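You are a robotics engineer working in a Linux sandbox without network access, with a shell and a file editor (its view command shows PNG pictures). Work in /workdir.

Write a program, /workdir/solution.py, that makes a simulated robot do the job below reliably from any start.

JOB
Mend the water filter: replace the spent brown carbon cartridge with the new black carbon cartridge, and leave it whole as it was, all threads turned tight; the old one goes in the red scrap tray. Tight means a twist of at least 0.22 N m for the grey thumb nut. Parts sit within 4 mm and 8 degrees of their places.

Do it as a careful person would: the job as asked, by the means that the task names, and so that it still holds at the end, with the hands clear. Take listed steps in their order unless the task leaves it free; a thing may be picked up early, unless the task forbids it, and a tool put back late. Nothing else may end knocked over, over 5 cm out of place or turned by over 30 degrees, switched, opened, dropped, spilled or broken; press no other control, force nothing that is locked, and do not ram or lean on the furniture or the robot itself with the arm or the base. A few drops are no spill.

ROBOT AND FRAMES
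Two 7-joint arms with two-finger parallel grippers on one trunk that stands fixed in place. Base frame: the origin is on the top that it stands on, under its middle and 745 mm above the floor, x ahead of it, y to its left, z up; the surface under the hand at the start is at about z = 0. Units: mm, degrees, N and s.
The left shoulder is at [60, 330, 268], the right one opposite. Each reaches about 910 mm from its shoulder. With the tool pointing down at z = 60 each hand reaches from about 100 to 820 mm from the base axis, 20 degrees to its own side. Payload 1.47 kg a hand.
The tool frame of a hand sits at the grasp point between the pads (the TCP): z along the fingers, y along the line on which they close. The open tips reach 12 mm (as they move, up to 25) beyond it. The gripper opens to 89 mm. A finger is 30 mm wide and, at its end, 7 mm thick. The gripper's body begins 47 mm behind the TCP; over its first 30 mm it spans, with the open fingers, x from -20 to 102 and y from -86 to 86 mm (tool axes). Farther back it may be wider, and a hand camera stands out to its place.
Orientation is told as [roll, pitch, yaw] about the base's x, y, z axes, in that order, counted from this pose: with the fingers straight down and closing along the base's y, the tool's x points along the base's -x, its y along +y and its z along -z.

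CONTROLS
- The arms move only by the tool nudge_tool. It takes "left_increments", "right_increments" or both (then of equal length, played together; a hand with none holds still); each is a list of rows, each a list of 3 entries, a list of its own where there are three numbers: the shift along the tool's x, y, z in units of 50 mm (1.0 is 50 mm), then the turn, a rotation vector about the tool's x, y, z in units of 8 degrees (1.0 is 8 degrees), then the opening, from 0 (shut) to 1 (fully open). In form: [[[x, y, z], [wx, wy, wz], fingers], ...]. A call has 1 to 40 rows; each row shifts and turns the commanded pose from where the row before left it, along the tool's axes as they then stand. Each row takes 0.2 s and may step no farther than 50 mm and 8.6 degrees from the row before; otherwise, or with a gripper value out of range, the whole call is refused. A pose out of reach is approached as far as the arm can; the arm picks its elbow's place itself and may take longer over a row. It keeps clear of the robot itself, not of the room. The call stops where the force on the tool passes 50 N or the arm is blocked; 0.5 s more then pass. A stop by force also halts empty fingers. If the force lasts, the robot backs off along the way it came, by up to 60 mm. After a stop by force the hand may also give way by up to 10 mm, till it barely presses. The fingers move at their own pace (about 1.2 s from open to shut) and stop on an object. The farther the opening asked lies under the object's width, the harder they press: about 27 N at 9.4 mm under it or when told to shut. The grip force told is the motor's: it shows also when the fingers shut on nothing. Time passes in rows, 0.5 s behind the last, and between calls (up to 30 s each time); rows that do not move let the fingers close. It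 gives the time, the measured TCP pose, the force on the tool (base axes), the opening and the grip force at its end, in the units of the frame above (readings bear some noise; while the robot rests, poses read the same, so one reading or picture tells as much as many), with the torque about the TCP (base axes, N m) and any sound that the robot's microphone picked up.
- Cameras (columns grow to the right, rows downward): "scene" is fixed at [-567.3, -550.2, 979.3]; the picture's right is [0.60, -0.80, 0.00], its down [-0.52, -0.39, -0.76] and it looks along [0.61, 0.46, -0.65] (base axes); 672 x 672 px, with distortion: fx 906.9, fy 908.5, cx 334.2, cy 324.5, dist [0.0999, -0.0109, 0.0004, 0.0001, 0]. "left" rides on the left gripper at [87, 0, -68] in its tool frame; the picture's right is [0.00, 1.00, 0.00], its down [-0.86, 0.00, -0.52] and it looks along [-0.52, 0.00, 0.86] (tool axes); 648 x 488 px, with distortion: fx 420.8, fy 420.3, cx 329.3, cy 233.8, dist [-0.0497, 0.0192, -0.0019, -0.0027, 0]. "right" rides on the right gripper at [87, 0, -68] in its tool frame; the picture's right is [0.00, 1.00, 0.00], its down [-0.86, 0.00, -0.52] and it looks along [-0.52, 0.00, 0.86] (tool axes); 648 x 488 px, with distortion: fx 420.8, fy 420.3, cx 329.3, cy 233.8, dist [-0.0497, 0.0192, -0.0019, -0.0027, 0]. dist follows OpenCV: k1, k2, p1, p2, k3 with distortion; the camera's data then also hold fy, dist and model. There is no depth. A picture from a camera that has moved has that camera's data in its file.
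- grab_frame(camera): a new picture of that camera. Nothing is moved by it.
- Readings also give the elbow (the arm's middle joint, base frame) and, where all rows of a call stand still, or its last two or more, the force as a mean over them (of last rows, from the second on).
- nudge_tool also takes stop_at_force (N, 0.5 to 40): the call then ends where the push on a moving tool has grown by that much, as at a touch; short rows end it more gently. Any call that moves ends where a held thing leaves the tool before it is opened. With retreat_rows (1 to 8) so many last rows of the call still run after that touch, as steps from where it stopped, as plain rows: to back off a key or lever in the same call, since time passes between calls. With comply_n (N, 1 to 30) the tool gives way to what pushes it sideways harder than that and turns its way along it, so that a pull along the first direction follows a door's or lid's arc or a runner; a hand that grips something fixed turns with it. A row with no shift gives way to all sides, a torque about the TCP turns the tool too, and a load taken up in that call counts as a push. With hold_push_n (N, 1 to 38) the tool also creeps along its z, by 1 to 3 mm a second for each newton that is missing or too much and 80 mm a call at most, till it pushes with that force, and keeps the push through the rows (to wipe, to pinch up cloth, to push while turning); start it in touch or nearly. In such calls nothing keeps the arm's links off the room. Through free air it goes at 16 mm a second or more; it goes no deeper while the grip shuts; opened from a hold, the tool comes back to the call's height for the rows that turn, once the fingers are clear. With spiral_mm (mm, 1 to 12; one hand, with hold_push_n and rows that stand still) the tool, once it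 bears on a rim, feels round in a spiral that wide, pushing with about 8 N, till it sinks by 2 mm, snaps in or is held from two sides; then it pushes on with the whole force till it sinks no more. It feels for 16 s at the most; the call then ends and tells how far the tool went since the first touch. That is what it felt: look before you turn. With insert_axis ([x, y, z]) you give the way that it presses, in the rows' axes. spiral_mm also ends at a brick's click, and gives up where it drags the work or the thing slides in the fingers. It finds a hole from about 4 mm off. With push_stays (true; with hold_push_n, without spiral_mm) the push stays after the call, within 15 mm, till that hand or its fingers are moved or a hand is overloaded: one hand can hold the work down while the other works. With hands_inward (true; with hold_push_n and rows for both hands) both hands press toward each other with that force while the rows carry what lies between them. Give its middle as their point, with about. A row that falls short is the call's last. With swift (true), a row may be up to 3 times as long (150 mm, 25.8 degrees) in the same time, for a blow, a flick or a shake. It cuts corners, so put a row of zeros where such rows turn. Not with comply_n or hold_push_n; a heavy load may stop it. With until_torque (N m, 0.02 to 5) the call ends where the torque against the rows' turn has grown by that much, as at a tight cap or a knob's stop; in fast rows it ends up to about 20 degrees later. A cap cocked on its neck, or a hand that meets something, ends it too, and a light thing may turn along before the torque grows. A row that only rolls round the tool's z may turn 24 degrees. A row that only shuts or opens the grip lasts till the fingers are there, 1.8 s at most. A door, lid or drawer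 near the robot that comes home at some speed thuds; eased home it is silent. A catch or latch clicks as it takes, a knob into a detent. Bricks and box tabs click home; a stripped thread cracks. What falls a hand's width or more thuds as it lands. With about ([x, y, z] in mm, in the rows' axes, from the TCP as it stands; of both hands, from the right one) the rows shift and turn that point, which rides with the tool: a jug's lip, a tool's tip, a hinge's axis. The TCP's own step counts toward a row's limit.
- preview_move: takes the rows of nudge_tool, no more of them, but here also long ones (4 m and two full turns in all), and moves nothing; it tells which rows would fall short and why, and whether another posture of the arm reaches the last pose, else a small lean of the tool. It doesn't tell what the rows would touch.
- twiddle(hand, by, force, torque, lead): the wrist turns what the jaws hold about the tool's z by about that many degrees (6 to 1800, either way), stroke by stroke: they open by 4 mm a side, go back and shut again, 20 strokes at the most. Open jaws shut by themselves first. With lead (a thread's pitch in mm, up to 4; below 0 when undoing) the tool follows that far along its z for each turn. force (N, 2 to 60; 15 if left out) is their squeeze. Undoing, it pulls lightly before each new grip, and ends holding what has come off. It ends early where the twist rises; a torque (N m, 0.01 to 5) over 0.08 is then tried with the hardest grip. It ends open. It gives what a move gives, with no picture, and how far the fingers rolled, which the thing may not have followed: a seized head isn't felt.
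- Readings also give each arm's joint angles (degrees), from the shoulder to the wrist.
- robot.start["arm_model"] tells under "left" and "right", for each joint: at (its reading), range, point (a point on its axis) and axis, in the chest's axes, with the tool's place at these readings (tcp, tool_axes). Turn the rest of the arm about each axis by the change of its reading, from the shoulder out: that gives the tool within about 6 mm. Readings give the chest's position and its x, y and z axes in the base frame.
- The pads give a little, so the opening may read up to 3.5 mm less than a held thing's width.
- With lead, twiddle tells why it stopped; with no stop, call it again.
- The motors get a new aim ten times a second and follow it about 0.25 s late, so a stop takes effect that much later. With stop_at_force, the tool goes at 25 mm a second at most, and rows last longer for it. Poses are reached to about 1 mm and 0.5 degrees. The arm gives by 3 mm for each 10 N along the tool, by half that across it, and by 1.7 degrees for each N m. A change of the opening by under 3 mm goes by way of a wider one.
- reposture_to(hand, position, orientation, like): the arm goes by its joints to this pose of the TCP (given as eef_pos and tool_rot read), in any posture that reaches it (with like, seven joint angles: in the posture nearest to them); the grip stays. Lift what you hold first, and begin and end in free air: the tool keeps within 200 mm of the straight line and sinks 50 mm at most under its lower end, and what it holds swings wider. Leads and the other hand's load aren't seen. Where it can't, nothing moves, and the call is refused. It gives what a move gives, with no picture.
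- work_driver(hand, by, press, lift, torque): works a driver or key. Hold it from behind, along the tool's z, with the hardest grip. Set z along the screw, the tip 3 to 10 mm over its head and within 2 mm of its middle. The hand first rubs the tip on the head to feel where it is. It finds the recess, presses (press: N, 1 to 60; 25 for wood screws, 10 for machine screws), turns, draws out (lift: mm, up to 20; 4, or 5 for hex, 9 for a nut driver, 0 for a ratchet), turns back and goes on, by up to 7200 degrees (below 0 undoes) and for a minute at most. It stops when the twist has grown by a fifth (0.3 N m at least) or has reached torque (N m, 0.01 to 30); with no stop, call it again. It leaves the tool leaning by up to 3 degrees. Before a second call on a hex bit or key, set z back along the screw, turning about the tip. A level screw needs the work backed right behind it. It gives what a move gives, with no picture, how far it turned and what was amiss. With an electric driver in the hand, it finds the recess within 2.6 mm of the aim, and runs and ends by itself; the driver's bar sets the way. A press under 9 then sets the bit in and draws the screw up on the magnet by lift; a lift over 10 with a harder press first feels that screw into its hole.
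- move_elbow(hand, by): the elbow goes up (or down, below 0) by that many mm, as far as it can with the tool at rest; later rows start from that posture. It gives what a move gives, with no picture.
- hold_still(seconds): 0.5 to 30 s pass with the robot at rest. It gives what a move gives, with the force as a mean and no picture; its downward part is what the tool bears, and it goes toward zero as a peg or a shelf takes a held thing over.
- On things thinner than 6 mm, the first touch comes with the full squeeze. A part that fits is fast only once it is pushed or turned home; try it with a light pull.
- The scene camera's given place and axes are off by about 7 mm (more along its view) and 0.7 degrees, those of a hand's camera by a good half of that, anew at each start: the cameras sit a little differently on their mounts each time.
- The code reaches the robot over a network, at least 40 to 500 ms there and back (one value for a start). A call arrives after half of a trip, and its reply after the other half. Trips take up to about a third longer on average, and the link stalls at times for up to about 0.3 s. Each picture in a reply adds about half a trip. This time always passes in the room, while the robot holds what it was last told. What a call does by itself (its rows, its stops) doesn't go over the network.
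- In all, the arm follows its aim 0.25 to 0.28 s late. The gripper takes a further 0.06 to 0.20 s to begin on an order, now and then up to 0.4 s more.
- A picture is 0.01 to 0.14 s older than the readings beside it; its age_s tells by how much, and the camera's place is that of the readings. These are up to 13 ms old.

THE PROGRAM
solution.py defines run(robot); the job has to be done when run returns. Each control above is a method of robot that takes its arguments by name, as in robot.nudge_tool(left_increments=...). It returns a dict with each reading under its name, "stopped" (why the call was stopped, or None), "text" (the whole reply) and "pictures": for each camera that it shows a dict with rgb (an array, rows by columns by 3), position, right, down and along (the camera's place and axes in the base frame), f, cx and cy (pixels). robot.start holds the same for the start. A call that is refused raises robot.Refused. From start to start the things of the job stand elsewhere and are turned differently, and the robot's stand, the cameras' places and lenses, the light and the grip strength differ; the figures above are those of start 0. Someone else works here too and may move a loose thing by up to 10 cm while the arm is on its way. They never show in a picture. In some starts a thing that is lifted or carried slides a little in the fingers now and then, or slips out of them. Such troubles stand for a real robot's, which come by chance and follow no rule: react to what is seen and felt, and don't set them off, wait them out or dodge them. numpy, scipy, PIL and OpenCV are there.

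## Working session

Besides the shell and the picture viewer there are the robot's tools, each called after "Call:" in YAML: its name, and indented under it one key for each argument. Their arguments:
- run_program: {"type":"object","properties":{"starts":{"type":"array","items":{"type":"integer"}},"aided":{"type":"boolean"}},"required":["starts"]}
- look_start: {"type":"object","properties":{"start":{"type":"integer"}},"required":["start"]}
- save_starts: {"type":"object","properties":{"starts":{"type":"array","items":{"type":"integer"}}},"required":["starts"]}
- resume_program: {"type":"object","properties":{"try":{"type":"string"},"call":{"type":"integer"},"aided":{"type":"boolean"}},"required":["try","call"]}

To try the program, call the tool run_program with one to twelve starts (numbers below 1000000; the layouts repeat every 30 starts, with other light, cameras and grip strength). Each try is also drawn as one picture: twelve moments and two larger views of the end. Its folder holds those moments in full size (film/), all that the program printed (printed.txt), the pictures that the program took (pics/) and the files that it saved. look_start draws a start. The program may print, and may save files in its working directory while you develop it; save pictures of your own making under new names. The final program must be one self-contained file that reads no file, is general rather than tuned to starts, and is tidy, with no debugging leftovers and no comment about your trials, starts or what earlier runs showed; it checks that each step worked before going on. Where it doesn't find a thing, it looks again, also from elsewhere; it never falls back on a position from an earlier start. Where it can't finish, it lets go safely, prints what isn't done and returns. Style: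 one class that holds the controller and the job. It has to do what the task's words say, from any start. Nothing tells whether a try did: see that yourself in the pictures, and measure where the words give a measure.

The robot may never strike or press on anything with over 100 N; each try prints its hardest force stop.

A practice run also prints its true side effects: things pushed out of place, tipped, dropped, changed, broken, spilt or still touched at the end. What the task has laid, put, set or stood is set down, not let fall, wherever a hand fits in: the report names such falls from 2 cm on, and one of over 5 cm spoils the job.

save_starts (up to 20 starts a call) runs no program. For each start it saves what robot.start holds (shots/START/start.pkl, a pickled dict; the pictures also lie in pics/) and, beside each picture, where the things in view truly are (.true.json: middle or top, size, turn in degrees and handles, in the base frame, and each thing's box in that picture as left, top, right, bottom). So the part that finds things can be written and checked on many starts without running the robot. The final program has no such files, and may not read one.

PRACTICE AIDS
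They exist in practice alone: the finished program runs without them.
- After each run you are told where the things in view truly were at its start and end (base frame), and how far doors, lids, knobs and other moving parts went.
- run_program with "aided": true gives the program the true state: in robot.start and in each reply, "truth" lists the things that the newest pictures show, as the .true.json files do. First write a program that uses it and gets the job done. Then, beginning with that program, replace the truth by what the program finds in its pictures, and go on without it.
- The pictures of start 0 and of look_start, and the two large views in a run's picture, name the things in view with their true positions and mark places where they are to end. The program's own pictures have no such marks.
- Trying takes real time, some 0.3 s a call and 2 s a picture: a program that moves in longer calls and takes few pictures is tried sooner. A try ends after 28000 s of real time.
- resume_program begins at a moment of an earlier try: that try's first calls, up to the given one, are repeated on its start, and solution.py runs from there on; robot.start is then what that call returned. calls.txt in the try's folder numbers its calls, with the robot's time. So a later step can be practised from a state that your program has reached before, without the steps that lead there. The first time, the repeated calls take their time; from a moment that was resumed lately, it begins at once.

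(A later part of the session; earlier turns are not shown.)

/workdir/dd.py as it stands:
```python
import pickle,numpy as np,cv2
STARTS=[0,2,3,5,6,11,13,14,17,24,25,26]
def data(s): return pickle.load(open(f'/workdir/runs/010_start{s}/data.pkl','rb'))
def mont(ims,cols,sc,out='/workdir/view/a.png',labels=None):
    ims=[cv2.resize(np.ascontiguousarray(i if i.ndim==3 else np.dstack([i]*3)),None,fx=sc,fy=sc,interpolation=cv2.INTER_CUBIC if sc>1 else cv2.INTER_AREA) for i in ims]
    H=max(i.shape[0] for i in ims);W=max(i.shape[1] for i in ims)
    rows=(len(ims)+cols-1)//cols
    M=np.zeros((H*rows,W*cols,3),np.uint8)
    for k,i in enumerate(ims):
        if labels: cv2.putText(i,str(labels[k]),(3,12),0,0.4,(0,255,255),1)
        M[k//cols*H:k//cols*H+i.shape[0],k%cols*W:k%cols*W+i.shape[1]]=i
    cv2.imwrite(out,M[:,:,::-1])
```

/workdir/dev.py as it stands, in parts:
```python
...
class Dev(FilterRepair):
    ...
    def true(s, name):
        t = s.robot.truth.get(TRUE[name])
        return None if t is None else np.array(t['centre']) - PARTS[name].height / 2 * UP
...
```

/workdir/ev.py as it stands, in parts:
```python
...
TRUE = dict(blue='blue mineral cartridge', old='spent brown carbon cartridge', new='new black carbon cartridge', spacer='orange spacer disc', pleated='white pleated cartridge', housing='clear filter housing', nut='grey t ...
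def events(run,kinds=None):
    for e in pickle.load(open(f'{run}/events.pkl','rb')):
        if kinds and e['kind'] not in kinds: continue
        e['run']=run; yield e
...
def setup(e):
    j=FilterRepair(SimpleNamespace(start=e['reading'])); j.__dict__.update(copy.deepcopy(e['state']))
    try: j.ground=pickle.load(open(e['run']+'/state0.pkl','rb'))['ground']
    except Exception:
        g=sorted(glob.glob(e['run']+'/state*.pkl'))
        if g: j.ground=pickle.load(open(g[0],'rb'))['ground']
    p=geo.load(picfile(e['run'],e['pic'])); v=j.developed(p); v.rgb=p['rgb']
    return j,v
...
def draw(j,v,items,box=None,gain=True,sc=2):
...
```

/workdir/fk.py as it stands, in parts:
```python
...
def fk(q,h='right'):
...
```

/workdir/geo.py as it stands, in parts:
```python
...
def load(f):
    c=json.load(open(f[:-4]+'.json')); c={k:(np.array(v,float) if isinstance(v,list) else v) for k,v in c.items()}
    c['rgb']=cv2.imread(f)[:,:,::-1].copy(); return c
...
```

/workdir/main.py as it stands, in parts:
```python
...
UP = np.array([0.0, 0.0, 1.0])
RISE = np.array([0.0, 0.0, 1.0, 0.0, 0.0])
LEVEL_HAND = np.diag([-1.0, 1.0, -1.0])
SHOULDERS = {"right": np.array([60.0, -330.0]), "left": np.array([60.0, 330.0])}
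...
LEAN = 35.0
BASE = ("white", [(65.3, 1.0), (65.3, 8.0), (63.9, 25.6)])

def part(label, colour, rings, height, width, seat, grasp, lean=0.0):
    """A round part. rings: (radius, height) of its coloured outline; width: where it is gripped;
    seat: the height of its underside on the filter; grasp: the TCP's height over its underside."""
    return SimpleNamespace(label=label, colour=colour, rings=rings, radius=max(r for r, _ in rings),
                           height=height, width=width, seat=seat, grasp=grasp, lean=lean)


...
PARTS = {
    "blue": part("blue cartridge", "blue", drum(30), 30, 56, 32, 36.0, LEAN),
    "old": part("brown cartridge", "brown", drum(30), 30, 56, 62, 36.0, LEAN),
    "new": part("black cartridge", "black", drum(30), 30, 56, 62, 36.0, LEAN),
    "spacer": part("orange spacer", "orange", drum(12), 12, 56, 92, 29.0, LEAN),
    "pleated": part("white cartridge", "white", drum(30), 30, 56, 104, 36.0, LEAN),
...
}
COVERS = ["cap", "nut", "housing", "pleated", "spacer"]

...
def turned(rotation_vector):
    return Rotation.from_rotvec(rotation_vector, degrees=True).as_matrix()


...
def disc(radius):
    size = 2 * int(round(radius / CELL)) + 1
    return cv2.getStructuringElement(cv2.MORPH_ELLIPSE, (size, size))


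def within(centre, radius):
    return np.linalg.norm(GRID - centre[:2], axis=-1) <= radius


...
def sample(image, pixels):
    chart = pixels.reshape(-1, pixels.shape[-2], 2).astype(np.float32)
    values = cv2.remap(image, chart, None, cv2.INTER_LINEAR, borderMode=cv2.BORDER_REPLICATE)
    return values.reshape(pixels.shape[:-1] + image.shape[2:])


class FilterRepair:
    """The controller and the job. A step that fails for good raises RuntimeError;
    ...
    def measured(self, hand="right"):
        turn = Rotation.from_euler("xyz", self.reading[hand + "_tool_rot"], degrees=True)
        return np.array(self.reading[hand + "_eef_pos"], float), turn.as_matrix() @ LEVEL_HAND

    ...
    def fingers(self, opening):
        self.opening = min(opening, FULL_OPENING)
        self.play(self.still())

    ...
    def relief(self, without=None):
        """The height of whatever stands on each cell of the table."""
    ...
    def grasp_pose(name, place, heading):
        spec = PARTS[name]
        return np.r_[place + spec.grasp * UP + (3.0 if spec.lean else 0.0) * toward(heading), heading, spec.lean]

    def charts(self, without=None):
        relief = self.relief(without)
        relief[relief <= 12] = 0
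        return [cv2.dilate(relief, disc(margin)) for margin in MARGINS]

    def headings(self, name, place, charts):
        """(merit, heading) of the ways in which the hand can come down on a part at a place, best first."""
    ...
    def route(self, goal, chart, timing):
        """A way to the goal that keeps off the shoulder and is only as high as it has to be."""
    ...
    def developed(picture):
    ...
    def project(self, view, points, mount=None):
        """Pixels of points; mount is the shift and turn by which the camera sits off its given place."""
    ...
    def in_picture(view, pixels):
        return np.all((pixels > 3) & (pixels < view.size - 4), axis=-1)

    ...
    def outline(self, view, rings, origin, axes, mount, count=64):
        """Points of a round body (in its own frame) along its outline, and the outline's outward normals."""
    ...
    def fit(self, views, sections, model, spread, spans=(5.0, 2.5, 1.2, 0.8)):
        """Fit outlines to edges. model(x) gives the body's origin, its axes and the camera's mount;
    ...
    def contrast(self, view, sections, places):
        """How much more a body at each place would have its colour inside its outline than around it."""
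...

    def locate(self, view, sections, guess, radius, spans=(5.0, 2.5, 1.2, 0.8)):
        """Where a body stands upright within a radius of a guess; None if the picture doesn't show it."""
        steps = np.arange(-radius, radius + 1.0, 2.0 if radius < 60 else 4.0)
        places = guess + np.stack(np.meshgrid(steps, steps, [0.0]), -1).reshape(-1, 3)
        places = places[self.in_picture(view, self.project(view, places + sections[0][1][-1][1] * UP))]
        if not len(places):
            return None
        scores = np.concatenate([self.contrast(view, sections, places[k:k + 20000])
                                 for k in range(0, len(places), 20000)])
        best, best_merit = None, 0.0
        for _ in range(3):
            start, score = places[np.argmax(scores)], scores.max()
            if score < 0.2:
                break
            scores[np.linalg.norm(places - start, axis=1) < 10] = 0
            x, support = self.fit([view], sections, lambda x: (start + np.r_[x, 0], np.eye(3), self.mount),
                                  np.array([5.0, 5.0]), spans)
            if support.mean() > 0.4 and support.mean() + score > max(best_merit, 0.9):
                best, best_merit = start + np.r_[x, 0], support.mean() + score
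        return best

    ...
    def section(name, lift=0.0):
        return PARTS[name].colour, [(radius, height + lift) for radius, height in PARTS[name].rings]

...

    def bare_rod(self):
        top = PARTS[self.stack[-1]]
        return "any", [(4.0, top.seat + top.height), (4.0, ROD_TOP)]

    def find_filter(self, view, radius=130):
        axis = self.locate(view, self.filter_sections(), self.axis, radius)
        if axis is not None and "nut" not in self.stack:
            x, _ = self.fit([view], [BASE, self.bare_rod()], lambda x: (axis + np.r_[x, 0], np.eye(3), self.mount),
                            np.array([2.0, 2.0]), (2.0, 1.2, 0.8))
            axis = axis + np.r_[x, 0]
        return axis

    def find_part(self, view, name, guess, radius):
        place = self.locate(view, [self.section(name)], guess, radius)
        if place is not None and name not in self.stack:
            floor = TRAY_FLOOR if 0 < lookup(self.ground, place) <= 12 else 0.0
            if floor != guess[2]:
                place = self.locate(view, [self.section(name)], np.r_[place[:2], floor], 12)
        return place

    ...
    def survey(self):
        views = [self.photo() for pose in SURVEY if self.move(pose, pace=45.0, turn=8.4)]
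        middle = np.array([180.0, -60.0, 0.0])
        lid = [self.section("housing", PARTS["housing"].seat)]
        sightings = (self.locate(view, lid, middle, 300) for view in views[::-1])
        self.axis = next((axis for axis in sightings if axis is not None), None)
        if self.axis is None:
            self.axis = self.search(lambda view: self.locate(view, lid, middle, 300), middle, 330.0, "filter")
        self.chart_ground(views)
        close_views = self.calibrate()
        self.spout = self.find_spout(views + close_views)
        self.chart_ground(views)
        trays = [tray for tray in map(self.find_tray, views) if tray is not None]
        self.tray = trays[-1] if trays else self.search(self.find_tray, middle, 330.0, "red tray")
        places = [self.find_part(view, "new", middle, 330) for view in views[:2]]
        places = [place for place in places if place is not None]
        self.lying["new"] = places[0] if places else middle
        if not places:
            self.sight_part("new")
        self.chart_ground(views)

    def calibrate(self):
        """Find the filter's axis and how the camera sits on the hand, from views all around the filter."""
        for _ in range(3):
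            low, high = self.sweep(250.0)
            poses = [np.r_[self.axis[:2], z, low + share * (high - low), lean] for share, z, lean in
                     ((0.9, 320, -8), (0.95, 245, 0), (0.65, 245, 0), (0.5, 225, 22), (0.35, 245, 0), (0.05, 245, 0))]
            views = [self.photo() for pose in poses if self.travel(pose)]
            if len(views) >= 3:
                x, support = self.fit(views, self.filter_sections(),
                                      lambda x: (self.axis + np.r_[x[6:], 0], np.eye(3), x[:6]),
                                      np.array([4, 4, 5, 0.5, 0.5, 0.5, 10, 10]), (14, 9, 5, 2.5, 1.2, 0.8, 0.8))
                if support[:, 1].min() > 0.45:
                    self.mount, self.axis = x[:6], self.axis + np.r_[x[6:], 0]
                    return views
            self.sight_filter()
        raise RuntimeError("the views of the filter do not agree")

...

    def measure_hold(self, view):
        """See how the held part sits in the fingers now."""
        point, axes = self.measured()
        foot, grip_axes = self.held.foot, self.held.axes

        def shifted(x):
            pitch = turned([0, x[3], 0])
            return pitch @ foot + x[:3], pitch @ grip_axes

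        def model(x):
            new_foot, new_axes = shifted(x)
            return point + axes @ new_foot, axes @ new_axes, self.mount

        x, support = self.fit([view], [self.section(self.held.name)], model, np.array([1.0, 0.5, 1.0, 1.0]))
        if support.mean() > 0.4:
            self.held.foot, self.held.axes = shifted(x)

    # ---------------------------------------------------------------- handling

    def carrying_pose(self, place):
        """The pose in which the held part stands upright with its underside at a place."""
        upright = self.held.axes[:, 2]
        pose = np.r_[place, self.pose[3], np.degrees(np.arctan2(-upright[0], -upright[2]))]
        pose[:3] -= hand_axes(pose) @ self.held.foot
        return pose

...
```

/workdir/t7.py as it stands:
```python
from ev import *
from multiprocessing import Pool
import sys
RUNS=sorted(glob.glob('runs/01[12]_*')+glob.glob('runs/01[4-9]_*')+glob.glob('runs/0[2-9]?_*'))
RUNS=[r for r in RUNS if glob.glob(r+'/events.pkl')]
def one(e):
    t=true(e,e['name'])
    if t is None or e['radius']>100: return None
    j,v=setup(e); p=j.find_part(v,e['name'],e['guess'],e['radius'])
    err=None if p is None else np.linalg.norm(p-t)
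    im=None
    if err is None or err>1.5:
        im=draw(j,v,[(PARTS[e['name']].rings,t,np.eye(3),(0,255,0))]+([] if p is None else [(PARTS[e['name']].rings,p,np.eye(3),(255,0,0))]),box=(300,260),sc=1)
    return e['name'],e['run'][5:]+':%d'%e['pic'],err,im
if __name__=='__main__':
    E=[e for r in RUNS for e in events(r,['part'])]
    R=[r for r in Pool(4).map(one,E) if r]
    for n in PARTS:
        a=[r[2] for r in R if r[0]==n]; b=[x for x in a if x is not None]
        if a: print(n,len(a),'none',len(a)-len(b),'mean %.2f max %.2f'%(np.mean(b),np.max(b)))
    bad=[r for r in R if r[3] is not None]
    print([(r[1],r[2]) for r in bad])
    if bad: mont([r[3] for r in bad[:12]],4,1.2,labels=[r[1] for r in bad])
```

View /workdir/view/a.png

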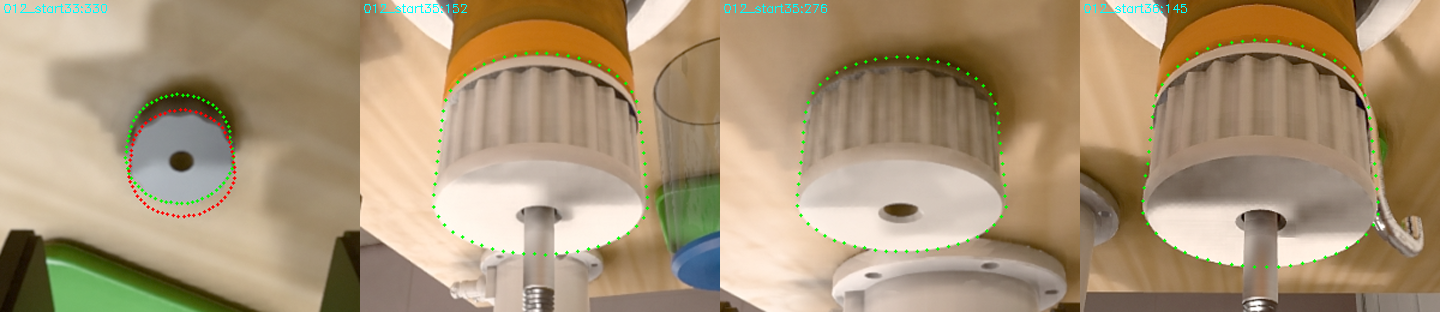

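```bash
cd /workdir && grep -c "INPLACE False" runs/01[12]_*/log.txt; cat > t5.py <<'E'
from ev import *
ims=[];lab=[]
for r in sys.argv[1:]:
  for e in events(r,['hold']):
    j,v=setup(e); n=j.held.name; p,A=j.measured()
    o=p+A@j.held.foot; R=A@j.held.axes
    im=draw(j,v,[(PARTS[n].rings,o,R,(0,255,0))],box=None,sc=1,gain=False)
    ims.append(im[40:,60:590]); lab.append(r[-2:]+' '+n)
mont(ims[:12],4,0.72,labels=lab)
E
python3 t5.py runs/012_start33
```

```text
runs/011_start30/log.txt:0
runs/011_start31/log.txt:0
runs/012_start32/log.txt:0
runs/012_start33/log.txt:0
runs/012_start35/log.txt:0
runs/012_start36/log.txt:0
runs/012_start43/log.txt:0
runs/012_start47/log.txt:0
```

View /workdir/view/a.png

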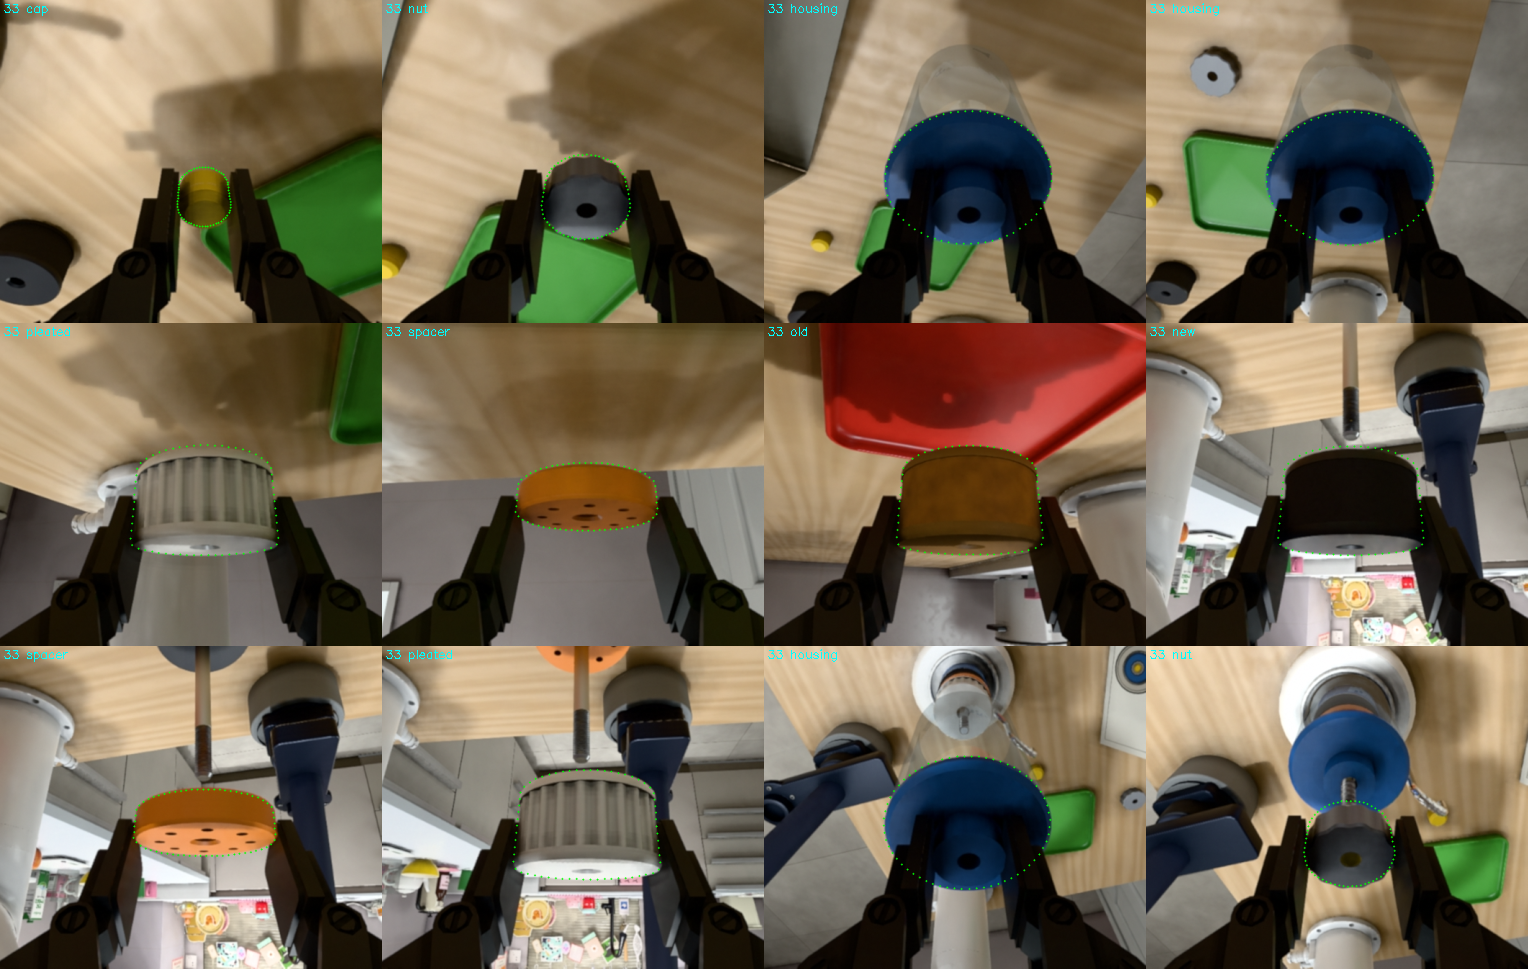

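```bash
cd /workdir && cp main.py main_v1.py && python3 - <<'E'
s=open('main.py').read()
old=s[s.index('def part(label'):s.index('COVERS = ')]
new='''def part(label, colour, rings, marks, height, width, seat, grasp, lean=0.0):
    """A round part. rings: (radius, height) of its coloured outline; marks: the same of circles on its top;
    width: where it is gripped; seat: the height of its underside on the filter;
    grasp: the TCP's height over its underside; lean: how the hand has to lean to clear the rod."""
    return SimpleNamespace(label=label, colour=colour, rings=rings, marks=marks, radius=max(r for r, _ in rings),
                           height=height, width=width, seat=seat, grasp=grasp, lean=lean)


def drum(label, colour, height, seat, grasp):
    rings = [(27.2, 0.0), (28.0, 0.8), (28.0, height - 0.8), (27.2, height)]
    return part(label, colour, rings, [(27.5, height), (6.0, height)], height, 56, seat, grasp, LEAN)


PARTS = {
    "blue": drum("blue cartridge", "blue", 30, 32, 36.0),
    "old": drum("brown cartridge", "brown", 30, 62, 36.0),
    "new": drum("black cartridge", "black", 30, 62, 36.0),
    "spacer": drum("orange spacer", "orange", 12, 92, 29.0),
    "pleated": drum("white cartridge", "white", 30, 104, 36.0),
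    "housing": part("housing", "blue", [(37.4, 105), (37.4, 106.8), (36, 108.6)], [(4.7, 124)], 124, 30, 32, 136.0),
    "nut": part("thumb nut", "grey", [(18.5, 0), (18.5, 13), (17.5, 14)], [(18, 14), (4.4, 14)], 14, 38, 156, 27.5),
    "cap": part("end cap", "yellow", [(11, 0), (11, 12.7), (8, 16)], [], 16, 22, 172, 28.0),
}
'''
s=s.replace(old,new)
old=s[s.index('    def locate(self'):s.index('    def bare_rod')]
new='''    def sharpness(self, view, sections, placings):
        """How well a body's outlines lie on edges, from 0 to 1, for each of its placings (origin, axes)."""
        origins, frames = (np.array(column) for column in zip(*placings))
        total = 0
        for _, rings in sections:
            points, normals = self.outline(view, rings, *placings[len(placings) // 2], self.mount)
            pixels = self.project(view, origins[:, None] + points @ frames.transpose(0, 2, 1))
            step = sample(view.soft, pixels + 1.5 * normals) - sample(view.soft, pixels - 1.5 * normals)
            total = total + (np.tanh(np.linalg.norm(step, axis=-1) / 0.08) * self.in_picture(view, pixels)).mean(axis=1)
        return total / len(sections)

    def locate(self, view, sections, guess, radius):
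        """Where a body stands upright within a radius of a guess; None if the picture doesn't show it."""
        coloured = [section for section in sections if section[0] != "any"]
        places = guess + square(radius, 2.0 if radius < 60 else 4.0)
        places = places[self.in_picture(view, self.project(view, places + sections[0][1][-1][1] * UP))]
        if not len(places):
            return None
        scores = np.concatenate([self.contrast(view, coloured, places[k:k + 20000])
                                 for k in range(0, len(places), 20000)])
        starts = [guess]
        while len(starts) < 5 and scores.max() > 0.1:
            starts.append(places[np.argmax(scores)])
            scores[np.linalg.norm(places - starts[-1], axis=1) < 12] = 0
        best, best_merit = None, 0.0
        self.debug = []
        for start in starts:
            near = start + square(8, 1.0)
            start = near[np.argmax(self.sharpness(view, sections, [(place, LEVEL) for place in near]))]
            x, _ = self.fit([view], sections, lambda x: (start + np.r_[x, 0], LEVEL, self.mount),
                            np.array([2.0, 2.0]), (1.2, 0.8))
            place = start + np.r_[x, 0]
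            sharp = self.sharpness(view, sections, [(place, LEVEL)])[0]
            tint = self.contrast(view, coloured, place[None])[0]
            self.debug.append((place, sharp, tint))
            if sharp > 0.4 and sharp + tint > max(best_merit, 0.7):
                best, best_merit = place, sharp + tint
        return best

    @staticmethod
    def sections(name, lift=0.0):
        """The outlines by which a part is known: its coloured body first, then the circles on its top."""
        spec = PARTS[name]
        return [(colour, [(radius, height + lift) for radius, height in rings])
                for colour, rings in [(spec.colour, spec.rings)] + [("any", [mark]) for mark in spec.marks]]

    def filter_sections(self):
        """The outlines by which the filter is known, as far as it is built up."""
        names = [name for name in ("cap", "housing") if name in self.stack] or self.stack[-1:]
        return [self.sections(name, PARTS[name].seat)[0] for name in names] + [BASE]

'''
s=s.replace(old,new)
s=s.replace('[self.section(name)]','self.sections(name)').replace('[self.section("housing", PARTS["housing"].seat)]','self.sections("housing", PARTS["housing"].seat)[:1]')
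s=s.replace('LEVEL_HAND = ','LEVEL = np.eye(3)\nLEVEL_HAND = ',1).replace('np.eye(3), self.mount','LEVEL, self.mount').replace('np.eye(3), x[:6]','LEVEL, x[:6]')
s=s.replace('''def within(''','''def square(radius, step):
    """Level shifts of up to a radius each way."""
    steps = np.arange(-radius, radius + step / 2, step)
    return np.stack(np.meshgrid(steps, steps, [0.0]), -1).reshape(-1, 3)


def within(''')
old=s[s.index('    def measure_hold'):s.index('    # ---------------------------------------------------------------- handling')]
new='''    def measure_hold(self, view):
        """See whether the held part has sunk or tipped between the fingers."""
        point, axes = self.measured()
        sections = self.sections(self.held.name)
        foot, grip_axes = self.held.foot, self.held.axes
        pads = np.array([0.0, 0.0, 18.0])

        def slid(x):
            pitch = turned([0, x[1], 0])
            return pads + pitch @ (foot - pads) - x[0] * grip_axes[:, 2], pitch @ grip_axes

        def model(x):
            new_foot, new_axes = slid(x)
            return point + axes @ new_foot, axes @ new_axes, self.mount

        trials = np.stack(np.meshgrid(np.arange(-12.0, 12.5, 0.5), np.arange(-20.0, 21.0)), -1).reshape(-1, 2)
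        sharp = self.sharpness(view, sections, [model(x)[:2] for x in trials])
        sharp -= 0.006 * np.abs(trials[:, 0]) + 0.003 * np.abs(trials[:, 1])
        self.debug = trials[np.argmax(sharp)], sharp.max(), sharp[len(sharp) // 2]
        self.held.foot, self.held.axes = slid(trials[np.argmax(sharp)])

'''
s=s.replace(old,new)
open('main.py','w').write(s)
E
cat > t8.py <<'E'
from t7 import *
def one(e):
    t=true(e,e['name'])
    if t is None: return None
    j,v=setup(e); n=e['name']; out=[]
    for mode,g,rad in (('near',e['guess'],20),('off',e['guess']+[9,-7,0],20),('absent',t+[50,45,0],20),('absent',t+[-50,45,0],20),('absent',t+[0,-60,0],20),('wide',t+[40,-60,0],300)):
        p=j.find_part(v,n,g,rad)
        D=getattr(j,'debug',[])
        good=[(s,c) for q,s,c in D if np.linalg.norm(q-t)<2.5]; bad=[(s,c) for q,s,c in D if np.linalg.norm(q-t)>=2.5]
        out.append((n,mode,e['run'][5:]+':%d'%e['pic'],None if p is None else np.linalg.norm(p-t),max(good,key=sum,default=None),max(bad,key=sum,default=None)))
    return out
if __name__=='__main__':
    E=[e for r in RUNS for e in events(r,['part']) if e['radius']<100]
    R=[x for r in Pool(2).map(one,E) if r for x in r]
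    for n in PARTS:
        for mode in ('near','off','absent','wide'):
            a=[r for r in R if r[0]==n and r[1]==mode]
            if not a: continue
            b=[r[3] for r in a if r[3] is not None]; G=np.array([r[4] for r in a if r[4]]); B=np.array([r[5] for r in a if r[5]])
            print('%-8s %-6s n=%d found=%d'%(n,mode,len(a),len(b)),'err %.2f max %.1f'%(np.mean(b),np.max(b)) if b else '','good min',G.min(0).round(2) if len(G) else None,'sum %.2f'%G.sum(1).min() if len(G) else '','bad max',B.max(0).round(2) if len(B) else None,'sum %.2f'%B.sum(1).max() if len(B) else '')
E
time python3 t8.py
```

```text
old      near   n=8 found=8 err 0.81 max 1.3 good min [0.87 0.47] sum 1.40 bad max [0.67 0.88] sum 1.40
old      off    n=8 found=8 err 0.80 max 1.3 good min [0.87 0.47] sum 1.40 bad max [0.65 0.6 ] sum 1.20
old      absent n=24 found=6 err 65.28 max 84.2 good min None  bad max [0.68 0.28] sum 0.91
old      wide   n=8 found=8 err 0.81 max 1.3 good min [0.87 0.47] sum 1.40 bad max [0.7  0.68] sum 1.19
new      near   n=6 found=6 err 0.54 max 0.8 good min [0.89 0.63] sum 1.55 bad max [0.48 0.81] sum 1.26
new      off    n=6 found=6 err 0.52 max 0.8 good min [0.89 0.63] sum 1.55 bad max [0.65 0.89] sum 1.54
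new      absent n=18 found=0  good min None  bad max [0.5  0.18] sum 0.59
new      wide   n=6 found=6 err 0.53 max 0.8 good min [0.89 0.63] sum 1.56 bad max [0.53 0.79] sum 1.26
spacer   near   n=14 found=14 err 0.66 max 1.4 good min [0.86 0.58] sum 1.48 bad max [0.54 0.87] sum 1.39
spacer   off    n=14 found=14 err 0.66 max 1.4 good min [0.86 0.58] sum 1.49 bad max [0.49 0.82] sum 1.29
spacer   absent n=42 found=0  good min None  bad max [0.62 0.2 ] sum 0.61
spacer   wide   n=14 found=14 err 0.66 max 1.4 good min [0.86 0.58] sum 1.48 bad max [0.73 0.86] sum 1.58
pleated  near   n=14 found=14 err 0.72 max 1.2 good min [0.84 0.31] sum 1.19 bad max [0.62 0.57] sum 1.11
pleated  off    n=14 found=14 err 0.71 max 1.1 good min [0.84 0.31] sum 1.19 bad max [0.62 0.66] sum 1.20
pleated  absent n=42 found=4 err 37.96 max 41.9 good min None  bad max [0.59 0.4 ] sum 0.89
pleated  wide   n=14 found=12 err 0.74 max 1.2 good min [0.84 0.35] sum 1.21 bad max [0.69 0.49] sum 1.00
housing  near   n=14 found=14 err 0.66 max 0.9 good min [0.92 0.93] sum 1.84 bad max [0.73 1.  ] sum 1.66
housing  off    n=14 found=14 err 0.65 max 0.9 good min [0.92 0.93] sum 1.85 bad max [0.67 1.  ] sum 1.60
housing  absent n=42 found=0  good min None  bad max [0.56 0.14] sum 0.62
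housing  wide   n=14 found=14 err 0.66 max 0.9 good min [0.92 0.93] sum 1.85 bad max [0.72 1.  ] sum 1.65
nut      near   n=11 found=11 err 0.65 max 1.4 good min [0.81 0.52] sum 1.39 bad max [0.59 0.97] sum 1.51
nut      off    n=11 found=11 err 0.65 max 1.2 good min [0.82 0.52] sum 1.39 bad max [0.63 0.89] sum 1.46
nut      absent n=33 found=9 err 58.25 max 85.5 good min None  bad max [0.64 0.44] sum 0.93
nut      wide   n=11 found=11 err 0.58 max 1.1 good min [0.81 0.51] sum 1.39 bad max [0.67 0.63] sum 1.11
cap      near   n=11 found=11 err 0.62 max 1.0 good min [0.96 0.69] sum 1.67 bad max [0.72 0.87] sum 1.59
cap      off    n=11 found=11 err 0.62 max 1.2 good min [0.96 0.68] sum 1.67 bad max [0.72 0.9 ] sum 1.62
cap      absent n=33 found=8 err 65.38 max 86.6 good min None  bad max [0.71 0.5 ] sum 1.13
cap      wide   n=11 found=11 err 0.63 max 1.2 good min [0.96 0.68] sum 1.67 bad max [0.71 0.83] sum 1.54
real	0m17.912s
user	0m34.905s
sys	0m0.227s
```

```bash
cd /workdir && cat > t9.py <<'E'
from t7 import *
from dd import data,STARTS
def stats(tag,a):
    b=[r[3] for r in a if r[3] is not None]; G=np.array([r[4] for r in a if r[4]]); B=np.array([r[5] for r in a if r[5]])
    print('%-16s n=%d found=%d'%(tag,len(a),len(b)),'err %.2f max %.1f'%(np.mean(b),np.max(b)) if b else '','good(%d) min'%len(G),G.min(0).round(2) if len(G) else None,'bad max',B.max(0).round(2) if len(B) else None)
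def res(j,n,mode,p,t,tol=2.5):
    D=j.debug; f=lambda x:2*x[0]+x[1]
    good=[(s,c) for q,s,c in D if np.linalg.norm((q-t)[:2])<tol]; bad=[(s,c) for q,s,c in D if np.linalg.norm((q-t)[:2])>=tol]
    return (n,mode,'',None if p is None else np.linalg.norm((p-t)[:2]),max(good,key=f,default=None),max(bad,key=f,default=None))
def one(e):
    t=true(e,'blue')
    if t is None: return []
    j,v=setup(e); a=j.axis.copy(); out=[]
    for mode,d in (('near',0),('moved',np.array([40,-50,0]))):
        j.axis=a+d; out.append(res(j,j.stack[-1],mode,j.find_filter(v),t))
    return out
def two(s):
    d=data(s); T={t['name']:t for e in d for t in e['truth']}
    j=FilterRepair(SimpleNamespace(start=d[0]['read'])); vs=[j.developed(e['pic']) for e in d[:3]]; out=[]; middle=np.array([180.,-60,0])
    for k,v in enumerate(vs): out.append(res(j,'lid','view%d'%k,j.locate(v,j.sections('housing',32)[:1],middle,300),np.array(T['yellow end cap']['centre']),14))
    j.__dict__.update(pickle.load(open(f'view/st{s}.pkl','rb'))); j.lying={}
    for k,v in enumerate(vs): out.append(res(j,'newfar','view%d'%k,j.find_part(v,'new',middle,330),np.array(T['new black carbon cartridge']['centre']),6))
    return out
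if __name__=='__main__':
    E=[e for r in RUNS for e in events(r,['filter'])]
    R=[x for r in Pool(2).map(one,E)+Pool(2).map(two,STARTS) for x in r]
    for k in dict.fromkeys((r[0],r[1]) for r in R): stats(' '.join(k),[r for r in R if r[:2]==k])
E
time python3 t9.py
cat > t10.py <<'E'
from t7 import *
def one(e):
    n=e['state']['held'].name; t=true(e,n); out=[]
    if t is None: return out
    for dz,dp in ((0,0),(5,3),(-3,-6)):
        j,v=setup(e); pads=np.array([0,0,18.]); R=turned([0,dp,0]); l0=j.carrying_pose(t)[4]
        j.held.foot=pads+R@(j.held.foot-pads)+dz*j.held.axes[:,2]; j.held.axes=R@j.held.axes
        j.measure_hold(v); out.append((n,dz,e['run'][-2:]+':%d'%e['pic'],j.foot()-t,j.carrying_pose(t)[4]-l0,j.debug,e['truth'][TRUE[n]].get('tilt')))
    return out
if __name__=='__main__':
    E=[e for r in RUNS for e in events(r,['hold'])]
    R=[x for r in Pool(2).map(one,E) for x in r]
    for n in PARTS:
      for dz in (0,5,-3):
        a=[r for r in R if r[0]==n and r[1]==dz]
        if a: print(n,dz,len(a),'xy',np.round([np.mean([np.linalg.norm(r[3][:2]) for r in a]),np.max([np.linalg.norm(r[3][:2]) for r in a])],1),'z',np.round(np.percentile([r[3][2] for r in a],[0,50,100]),1),'pitch',[int(round(r[4])) for r in a],'sharp %.2f'%min(r[5][1] for r in a))
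E
time python3 t10.py
```

```text
cap near         n=11 found=11 err 0.76 max 1.1 good(11) min [0.86 0.61] bad max [0.76 0.72]
cap moved        n=11 found=11 err 0.75 max 1.1 good(11) min [0.86 0.61] bad max [0.65 0.73]
nut near         n=11 found=11 err 0.87 max 1.3 good(11) min [0.8  0.52] bad max [0.53 0.59]
nut moved        n=11 found=11 err 0.86 max 1.3 good(11) min [0.8  0.52] bad max [0.62 0.63]
housing near     n=11 found=11 err 0.65 max 1.2 good(11) min [0.83 0.62] bad max [0.67 0.71]
housing moved    n=11 found=11 err 0.66 max 1.2 good(11) min [0.83 0.62] bad max [0.72 0.74]
pleated near     n=14 found=14 err 0.63 max 1.6 good(14) min [0.78 0.46] bad max [0.52 0.68]
pleated moved    n=14 found=14 err 0.63 max 1.6 good(14) min [0.78 0.46] bad max [0.68 0.69]
spacer near      n=14 found=14 err 0.85 max 1.3 good(14) min [0.88 0.61] bad max [0.79 0.73]
spacer moved     n=14 found=14 err 0.84 max 1.3 good(14) min [0.88 0.61] bad max [0.79 0.75]
old near         n=8 found=8 err 0.87 max 1.3 good(8) min [0.93 0.65] bad max [0.78 0.69]
old moved        n=8 found=8 err 0.87 max 1.2 good(8) min [0.93 0.65] bad max [0.71 0.68]
blue near        n=7 found=7 err 0.94 max 1.3 good(7) min [0.89 0.84] bad max [0.73 0.89]
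blue moved       n=7 found=7 err 0.94 max 1.3 good(7) min [0.89 0.84] bad max [0.84 0.91]
new near         n=6 found=6 err 0.93 max 1.2 good(6) min [0.9 0.5] bad max [0.7  0.53]
new moved        n=6 found=6 err 0.93 max 1.2 good(6) min [0.9 0.5] bad max [0.91 0.54]
lid view0        n=12 found=3 err 4.55 max 6.3 good(3) min [0.47 0.43] bad max [0.66 0.23]
lid view1        n=12 found=12 err 8.82 max 55.1 good(11) min [0.52 0.5 ] bad max [0.79 0.3 ]
lid view2        n=12 found=12 err 3.86 max 7.7 good(12) min [0.53 0.57] bad max [0.8  0.37]
newfar view0     n=12 found=12 err 1.00 max 2.0 good(12) min [0.87 0.75] bad max [0.69 0.39]
newfar view1     n=12 found=12 err 0.76 max 1.4 good(12) min [0.95 0.88] bad max [0.79 0.54]
newfar view2     n=12 found=12 err 74.49 max 436.9 good(10) min [0.5  0.48] bad max [0.86 0.51]
old 0 7 xy [0.5 1.1] z [0.  0.2 0.7] pitch [0, 1, 1, 1, 1, 0, 0] sharp 0.81
old 5 7 xy [1.  2.6] z [-1.6  0.4  0.7] pitch [6, 0, 0, 0, 8, 0, 0] sharp 0.77
old -3 7 xy [1.  3.7] z [-1.3  0.4  0.7] pitch [0, 0, 1, 0, 9, 0, 0] sharp 0.78
new 0 6 xy [1.2 1.7] z [-0.2  0.1  0.6] pitch [0, 0, 0, 0, 0, 0] sharp 0.83
new 5 6 xy [1.3 2.3] z [-0.2  0.1  0.7] pitch [0, 1, 0, 0, 0, 0] sharp 0.79
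new -3 6 xy [1.4 2.6] z [-0.2  0.1  0.7] pitch [0, 1, 0, 0, 0, 0] sharp 0.76
spacer 0 14 xy [0.6 1.3] z [-0.7  0.   0.4] pitch [0, 0, 0, 0, 0, 0, 1, 0, 1, 1, 1, 0, 0, 0] sharp 0.81
spacer 5 14 xy [0.6 1.3] z [-0.6  0.   0.4] pitch [0, 0, 1, 0, 1, 1, 1, 0, 1, 1, 0, 1, 0, 0] sharp 0.77
spacer -3 14 xy [0.6 1.4] z [-0.6  0.1  0.7] pitch [0, 0, 0, 0, 1, 0, 0, 0, 1, 1, 0, 1, 0, 0] sharp 0.80
pleated 0 14 xy [0.7 1.2] z [-0.5  0.2  0.9] pitch [0, 0, 0, 1, 1, 0, 0, 0, 1, 0, 0, 0, 0, 0] sharp 0.78
pleated 5 14 xy [1.2 3.3] z [-0.3  0.2  4.5] pitch [0, 0, 6, 5, 4, 4, 7, 0, 1, 0, 1, 0, 0, 0] sharp 0.70
pleated -3 14 xy [0.9 2.1] z [-0.3  0.2  1. ] pitch [0, 0, 1, 1, 0, 0, 0, 0, 1, 0, 1, 0, 0, 0] sharp 0.71
housing 0 16 xy [2. 8.] z [-3.3 -0.   1.5] pitch [0, 0, -1, 0, -1, 0, 0, 0, 0, -3, -4, -4, 0, 0, -1, 0] sharp 0.71
housing 5 16 xy [2. 7.] z [-2.3  0.8  1.5] pitch [0, 0, -1, 1, 0, 0, 1, 1, 0, -3, -4, -4, -1, 0, 0, 0] sharp 0.69
housing -3 16 xy [ 2.5 10. ] z [-3.1  0.5  2. ] pitch [-1, 0, -1, -1, -1, -1, -1, -1, -1, -3, -5, -5, 0, -1, -1, -1] sharp 0.71
nut 0 11 xy [0.6 1.6] z [-0.7  0.2  1.5] pitch [1, 2, 1, 2, 1, 3, 3, 2, 2, 2, 2] sharp 0.81
nut 5 11 xy [0.7 1.7] z [-0.2  0.7  2. ] pitch [2, 2, 2, 2, 2, 3, 3, 2, 2, 2, 3] sharp 0.81
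nut -3 11 xy [1.2 2.4] z [0.3 1.2 2.5] pitch [2, 3, 2, 2, 2, 2, 2, 1, 0, 3, 2] sharp 0.73
cap 0 11 xy [0.4 0.9] z [-0.4  0.1  1.1] pitch [0, 0, 1, 0, -1, 0, 5, -1, 0, 0, -1] sharp 0.84
cap 5 11 xy [0.7 1.4] z [-0.1  0.5  2.2] pitch [3, 3, 3, 3, 3, 3, 3, 3, 3, 3, 3] sharp 0.80
cap -3 11 xy [1.1 2.1] z [-0.4  0.4  1.1] pitch [-3, -6, -7, -6, -10, -6, -7, -6, -7, -7, -11] sharp 0.83
real	0m13.953s
user	0m24.944s
sys	0m1.079s

real	0m8.883s
user	0m16.285s
sys	0m1.003s
```

```bash
cd /workdir && grep -A1 " preview " runs/012_start33/log.txt | grep -v '^--' | paste - - | sed -E 's/ +/ /g' | cut -c1-330 | sed -n '1p;2p;5p;6p;9p;12p'; grep -c " preview " runs/01[12]_*/log.txt; cat > t11.py <<'E'
from ev import *
for r,k,name in (('runs/012_start43',6,'new'),):
    st=pickle.load(open(f'{r}/state{k}.pkl','rb')); e=list(events(r))[-1]
    j=FilterRepair(SimpleNamespace(start=e['reading'])); j.__dict__.update(st); j.pose=e['state']['pose']; j.opening=74
    H=j.headings(name,j.lying[name],j.charts(name)); print(j.pose,H)
    for _,h in H:
        g=j.grasp_pose(name,j.lying[name],h)+45*RISE
        print(h,[j.route(g,cv2.dilate(j.relief(),disc(m)),t) is not None for m,t in ((20,1),(20,.5),(20,2),(8,1))])
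    for n in ('cap','spacer'):
        p=j.lying.pop(n); print('without',n,j.headings(name,j.lying[name],j.charts(name))); j.lying[n]=p
E
python3 t11.py
```

```text
168 preview right hand would fall short: row 6, 7, 8, 9 (row 6: the arm would meet the other arm; short by 0.0 mm and 4.0 degrees; no clear posture reaches the last pose from here; it does with the tool turned by [-1.0, 14.0, -6.0] degrees about the base axes)	 to [177. 58. 121. 143. 35.]
169 preview right hand would fall short: row 6, 7, 8, 9 (row 6: the arm would meet the other arm; short by 1.0 mm and 8.0 degrees; no clear posture reaches the last pose from here; it does with the tool turned by [-1.0, 14.0, -6.0] degrees about the base axes)	 to [177. 58. 121. 143. 35.]
198 preview right hand would fall short: row 6, 7, 8, 9 (row 6: the arm would meet the other arm; short by 0.0 mm and 10.0 degrees; another posture of the arm reaches the last pose)	 to [177. 58. 98. 143. 35.]
199 preview right hand would fall short: row 5, 6, 7, 8, 9 (row 5: the arm would meet the other arm; short by 0.0 mm and 6.0 degrees; another posture of the arm reaches the last pose)	 to [177. 58. 98. 143. 35.]
233 preview right hand would fall short: row 12 (row 12: the arm would meet the other arm; short by 75.0 mm and 0.0 degrees; another posture of the arm reaches the last pose)	 to [178. 58. 98. 143. 35.]
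260 preview right hand would fall short: row 10 (row 10: the arm would meet the other arm; short by 56.0 mm and 0.0 degrees; no clear posture reaches the last pose from here; it does with the tool turned by [0.0, 14.0, -6.0] degrees about the base axes)	 to [178. 58. 121. 143. 35.]
runs/011_start30/log.txt:3
runs/011_start31/log.txt:25
runs/012_start32/log.txt:4
runs/012_start33/log.txt:12
runs/012_start35/log.txt:2
runs/012_start36/log.txt:0
runs/012_start43/log.txt:0
runs/012_start47/log.txt:0
[165.36080185  60.73624053 250.         -15.09071502   0.        ] [(np.float64(21.916114470347775), np.float64(125.33443164123028)), (np.float64(13.811371099938093), np.float64(135.33443164123028)), (np.float64(13.66495307963013), np.float64(145.33443164123028)), (np.float64(13.66495307963013), np.float64(65.33443164123028)), (np.float64(13.477109301702386), np.float64(155.33443164123028)), (np.float64(13.477109301702386), np.float64(55.33443164123028)), (np.float64(13.248202833954318), np.float64(165.33443164123028)), (np.float64(13.248202833954316), np.float64(45.33443164123028)), (np.float64(11.906958092957954), np.float64(175.33443164123028)), (np.float64(11.906958092957954), np.float64(35.33443164123028)), (np.float64(2.7630608906771617), np.float64(25.33443164123028)), (np.float64(2.7630608906771457), np.float64(185.33443164123028)), (np.float64(-2.3550187214802367), np.float64(15.334431641230282))]
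125.33443164123028 [False, False, False, False]
135.33443164123028 [False, False, False, False]
145.33443164123028 [False, False, False, False]
65.33443164123028 [False, False, False, False]
155.33443164123028 [False, False, False, False]
55.33443164123028 [False, False, False, False]
165.33443164123028 [False, False, False, False]
45.33443164123028 [False, False, False, False]
175.33443164123028 [False, False, False, False]
35.33443164123028 [False, False, False, False]
25.33443164123028 [False, False, False, False]
185.33443164123028 [False, False, False, False]
15.334431641230282 [False, False, False, True]
without cap [(np.float64(21.916114470347775), np.float64(125.33443164123028)), (np.float64(21.477109301702388), np.float64(55.33443164123028)), (np.float64(21.248202833954316), np.float64(45.33443164123028)), (np.float64(13.811371099938093), np.float64(135.33443164123028)), (np.float64(13.66495307963013), np.float64(145.33443164123028)), (np.float64(13.66495307963013), np.float64(65.33443164123028)), (np.float64(13.477109301702386), np.float64(155.33443164123028)), (np.float64(13.248202833954318), np.float64(165.33443164123028)), (np.float64(11.906958092957954), np.float64(175.33443164123028)), (np.float64(11.906958092957954), np.float64(35.33443164123028)), (np.float64(2.7630608906771617), np.float64(25.33443164123028)), (np.float64(2.7630608906771457), np.float64(185.33443164123028)), (np.float64(-2.3550187214802367), np.float64(15.334431641230282))]
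without spacer [(np.float64(21.916114470347775), np.float64(125.33443164123028)), (np.float64(13.811371099938093), np.float64(135.33443164123028)), (np.float64(13.66495307963013), np.float64(145.33443164123028)), (np.float64(13.66495307963013), np.float64(65.33443164123028)), (np.float64(13.477109301702386), np.float64(155.33443164123028)), (np.float64(13.477109301702386), np.float64(55.33443164123028)), (np.float64(13.248202833954318), np.float64(165.33443164123028)), (np.float64(13.248202833954316), np.float64(45.33443164123028)), (np.float64(11.906958092957954), np.float64(175.33443164123028)), (np.float64(11.906958092957954), np.float64(35.33443164123028)), (np.float64(2.7630608906771617), np.float64(25.33443164123028)), (np.float64(2.7630608906771457), np.float64(185.33443164123028)), (np.float64(-2.3550187214802367), np.float64(15.334431641230282))]
```

```bash
cd /workdir && cat fk.py; for r in runs/012_*; do python3 - <<E
import re,numpy as np
from fk import fk
Q=np.array([[int(x) for x in m.split(',')] for m in re.findall(r' q\[([^]]*)\]',open('$r/log.txt').read())])
print('$r',Q.min(0),Q.max(0))
E
done
```

```text
import pickle,numpy as np,re,sys
from scipy.spatial.transform import Rotation as Rot
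st=pickle.load(open('/workdir/shots/1/start.pkl','rb')); M=st['arm_model']
def fk(q,h='right'):
    m=M[h]; pass
    R=np.eye(3); t=np.zeros(3); P=[]
    for k in range(7):
        j={n:m[n][k] for n in ('point','axis','at')}; p=np.array(j['point']); P.append(R@p+t)
        r=Rot.from_rotvec(np.array(j['axis'])*(q[k]-j['at']),degrees=True).as_matrix()
        t=t+R@(p-r@p); R=R@r
    P.append(R@np.array(m['tcp'])+t)
    return np.array(P)+[0,0,268]
if __name__=='__main__':
    for f in sys.argv[1:]:
        last=None
        for l in open(f):
            if 'STEP' in l: print(l.strip())
            m=re.match(r'(\d+) t=.* p(\[.*?\]) r(\[.*?\]).* q(\[.*?\])',l)
            if m:
                q=np.array(eval(m[4])); P=fk(q)
                if (last is None or np.abs(P[3]-last).max()>60): print(m[1],np.round(eval(m[2])),m[3],q,'elbow',P[3].round()); last=P[3]
runs/012_start32 [ -82  -76  -20   53  -36   22 -145] [ 61  65 120 159  98 115 110]
runs/012_start33 [ -14  -32  -33   70  -43    8 -162] [ 72  39  54 177  63 115 131]
runs/012_start35 [   1  -43  -28   70  -85   22 -142] [ 67  36  64 163  41 114 104]
runs/012_start36 [-107  -76  -19   71  -57   24 -138] [ 48  83 160 171  46 115 150]
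runs/012_start43 [ -13  -42  -21   71  -18   16 -139] [ 63  43  60 179  55 115 129]
runs/012_start47 [ -46  -70  -23   71  -53   36 -146] [ 63  34 124 176  52 115  89]
```

```bash
cd /workdir && cat > elb.py <<'E'
import re,sys,numpy as np
from fk import fk
for r in sys.argv[1:]:
    L=[(m[1],np.array(eval(m[2]))) for m in (re.match(r'(\d+) t=.* q(\[.*?\])',l) for l in open(r+'/log.txt')) if m]
    E=np.array([fk(q)[3] for n,q in L]); k=E[:,2].argmin()
    print(r[5:],'lowest elbow',E[k].round(),'call',L[k][0],L[k][1],'max x',E[:,0].max().round(),'j3 max',max(q[2] for n,q in L), 'min y',E[:,1].min().round())
E
python3 elb.py runs/012_* runs/011_*; python3 fk.py runs/012_start36/log.txt | cut -c1-130 | sed -n 1,60p | awk 'NR%2==0'
```

```text
012_start32 lowest elbow [180. -70. 351.] call 218 [ 60  65  30  54 -36 102 -12] max x 229.0 j3 max 120 min y -448.0
012_start33 lowest elbow [ 231. -193.  470.] call 217 [ 30  39  39 118  26   8 103] max x 231.0 j3 max 54 min y -405.0
012_start35 lowest elbow [ 206. -177.  478.] call 212 [ 40  36  27 112  41  22  83] max x 244.0 j3 max 64 min y -433.0
012_start36 lowest elbow [ 274. -526.  334.] call 101 [-51  83 126 150 -55 100 -82] max x 282.0 j3 max 160 min y -539.0
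012_start43 lowest elbow [ 238. -182.  456.] call 209 [ 31  43  42 113  15  17 100] max x 238.0 j3 max 60 min y -449.0
012_start47 lowest elbow [-196. -252.  399.] call 34 [ -8 -70  52 140  48  96  74] max x 190.0 j3 max 124 min y -478.0
011_start30 lowest elbow [ 222. -114.  393.] call 202 [48 56 28 81 20 44 83] max x 222.0 j3 max 61 min y -451.0
011_start31 lowest elbow [198. -77. 343.] call 257 [ 54  68  45  54 -48 106  -7] max x 236.0 j3 max 154 min y -555.0
3 [ 367. -339.  420.] [0, 31, -80] [   2  -23  -19  110   21  105 -111] elbow [  -8. -350.  557.]
14 [ 225. -123.  320.] [0, 8, -21] [  30  -41   10  135   13   89 -122] elbow [ -77. -399.  523.]
30 [ 225. -122.  245.] [0, 0, -169] [ -5 -60  40 147  34  87   4] elbow [-170. -276.  449.]
=== STEP 0 cap park call 36
51 [281.  -7.  68.] [0, 0, -114] [-49  -8 106 144  13  34 -20] elbow [  62. -255.  556.]
59 [ 229. -116.  250.] [0, 0, -128] [-82  52 145 147 -27  81  28] elbow [ 118. -528.  482.]
75 [ 228. -116.  184.] [0, 0, 97] [-107   41  160  157  -15   63  148] elbow [  32. -484.  521.]
79 [ 228. -117.  186.] [0, 0, 96] [-107   41  160  157  -15   63  148] elbow [  32. -484.  521.]
83 [ 228. -117.  187.] [0, 0, 96] [-106   41  160  157  -15   64  149] elbow [  35. -484.  521.]
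87 [ 228. -117.  188.] [0, 0, 96] [-106   41  159  157  -15   64  149] elbow [  35. -484.  521.]
91 [ 228. -117.  189.] [0, 0, 96] [-105   41  159  156  -15   64  149] elbow [  38. -485.  521.]
95 [ 227. -117.  191.] [0, 0, 97] [-105   42  159  156  -16   64  149] elbow [  37. -489.  519.]
99 [ 228. -117.  191.] [0, 0, 96] [-105   42  159  156  -16   64  149] elbow [  37. -489.  519.]
103 [ 228. -117.  193.] [0, 0, 96] [-104   42  158  156  -16   65  150] elbow [  40. -490.  518.]
111 [185.   8.  71.] [0, 0, -90] [-27  36  94 147 -52  49  18] elbow [ 235. -360.  507.]
119 [ 229. -116.  249.] [0, 0, -98] [-64  64 136 145 -38  90  11] elbow [ 201. -536.  430.]
143 [ 228. -113.  185.] [0, -35, -88] [-39  28 111 133 -31  96  -2] elbow [ 185. -368.  536.]
=== STEP 4 spacer park call 157
163 [ 227. -113.  166.] [0, -35, -68] [ 11 -23  57 143  -7  74 -47] elbow [ -35. -304.  549.]
=== STEP 5 old scrap call 177
183 [ 228. -113.  142.] [0, -35, -78] [  0 -18  66 142  -6  74 -38] elbow [ -10. -282.  553.]
190 [ 227. -113.  230.] [0, -35, -78] [  6 -28  56 134  -2  88 -48] elbow [ -56. -298.  541.]
200 [ 228. -117.  250.] [0, 0, -158] [  8 -51  33 147  26  80   4] elbow [-142. -330.  487.]
204 [ 210. -314.   86.] [0, -35, 177] [-15 -18  18 161   8  71  -1] elbow [  23. -303.  562.]
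=== STEP 7 spacer install call 227
240 [ 227. -114.  228.] [0, -35, -68] [ 20 -27  46 138  -8  84 -50] elbow [ -47. -329.  546.]
249 [ 228. -118.  250.] [0, 0, -68] [ 30 -44  17 148  12  75 -73] elbow [ -93. -400.  514.]
253 [106.  92.  81.] [0, -35, -126] [ 36  39  48 105 -11  80  36] elbow [ 208. -174.  474.]
267 [ 228. -112.  140.] [0, -35, -88] [  8  -8  56 138 -10  77 -25] elbow [  42. -289.  562.]
=== STEP 9 housing install call 273
```

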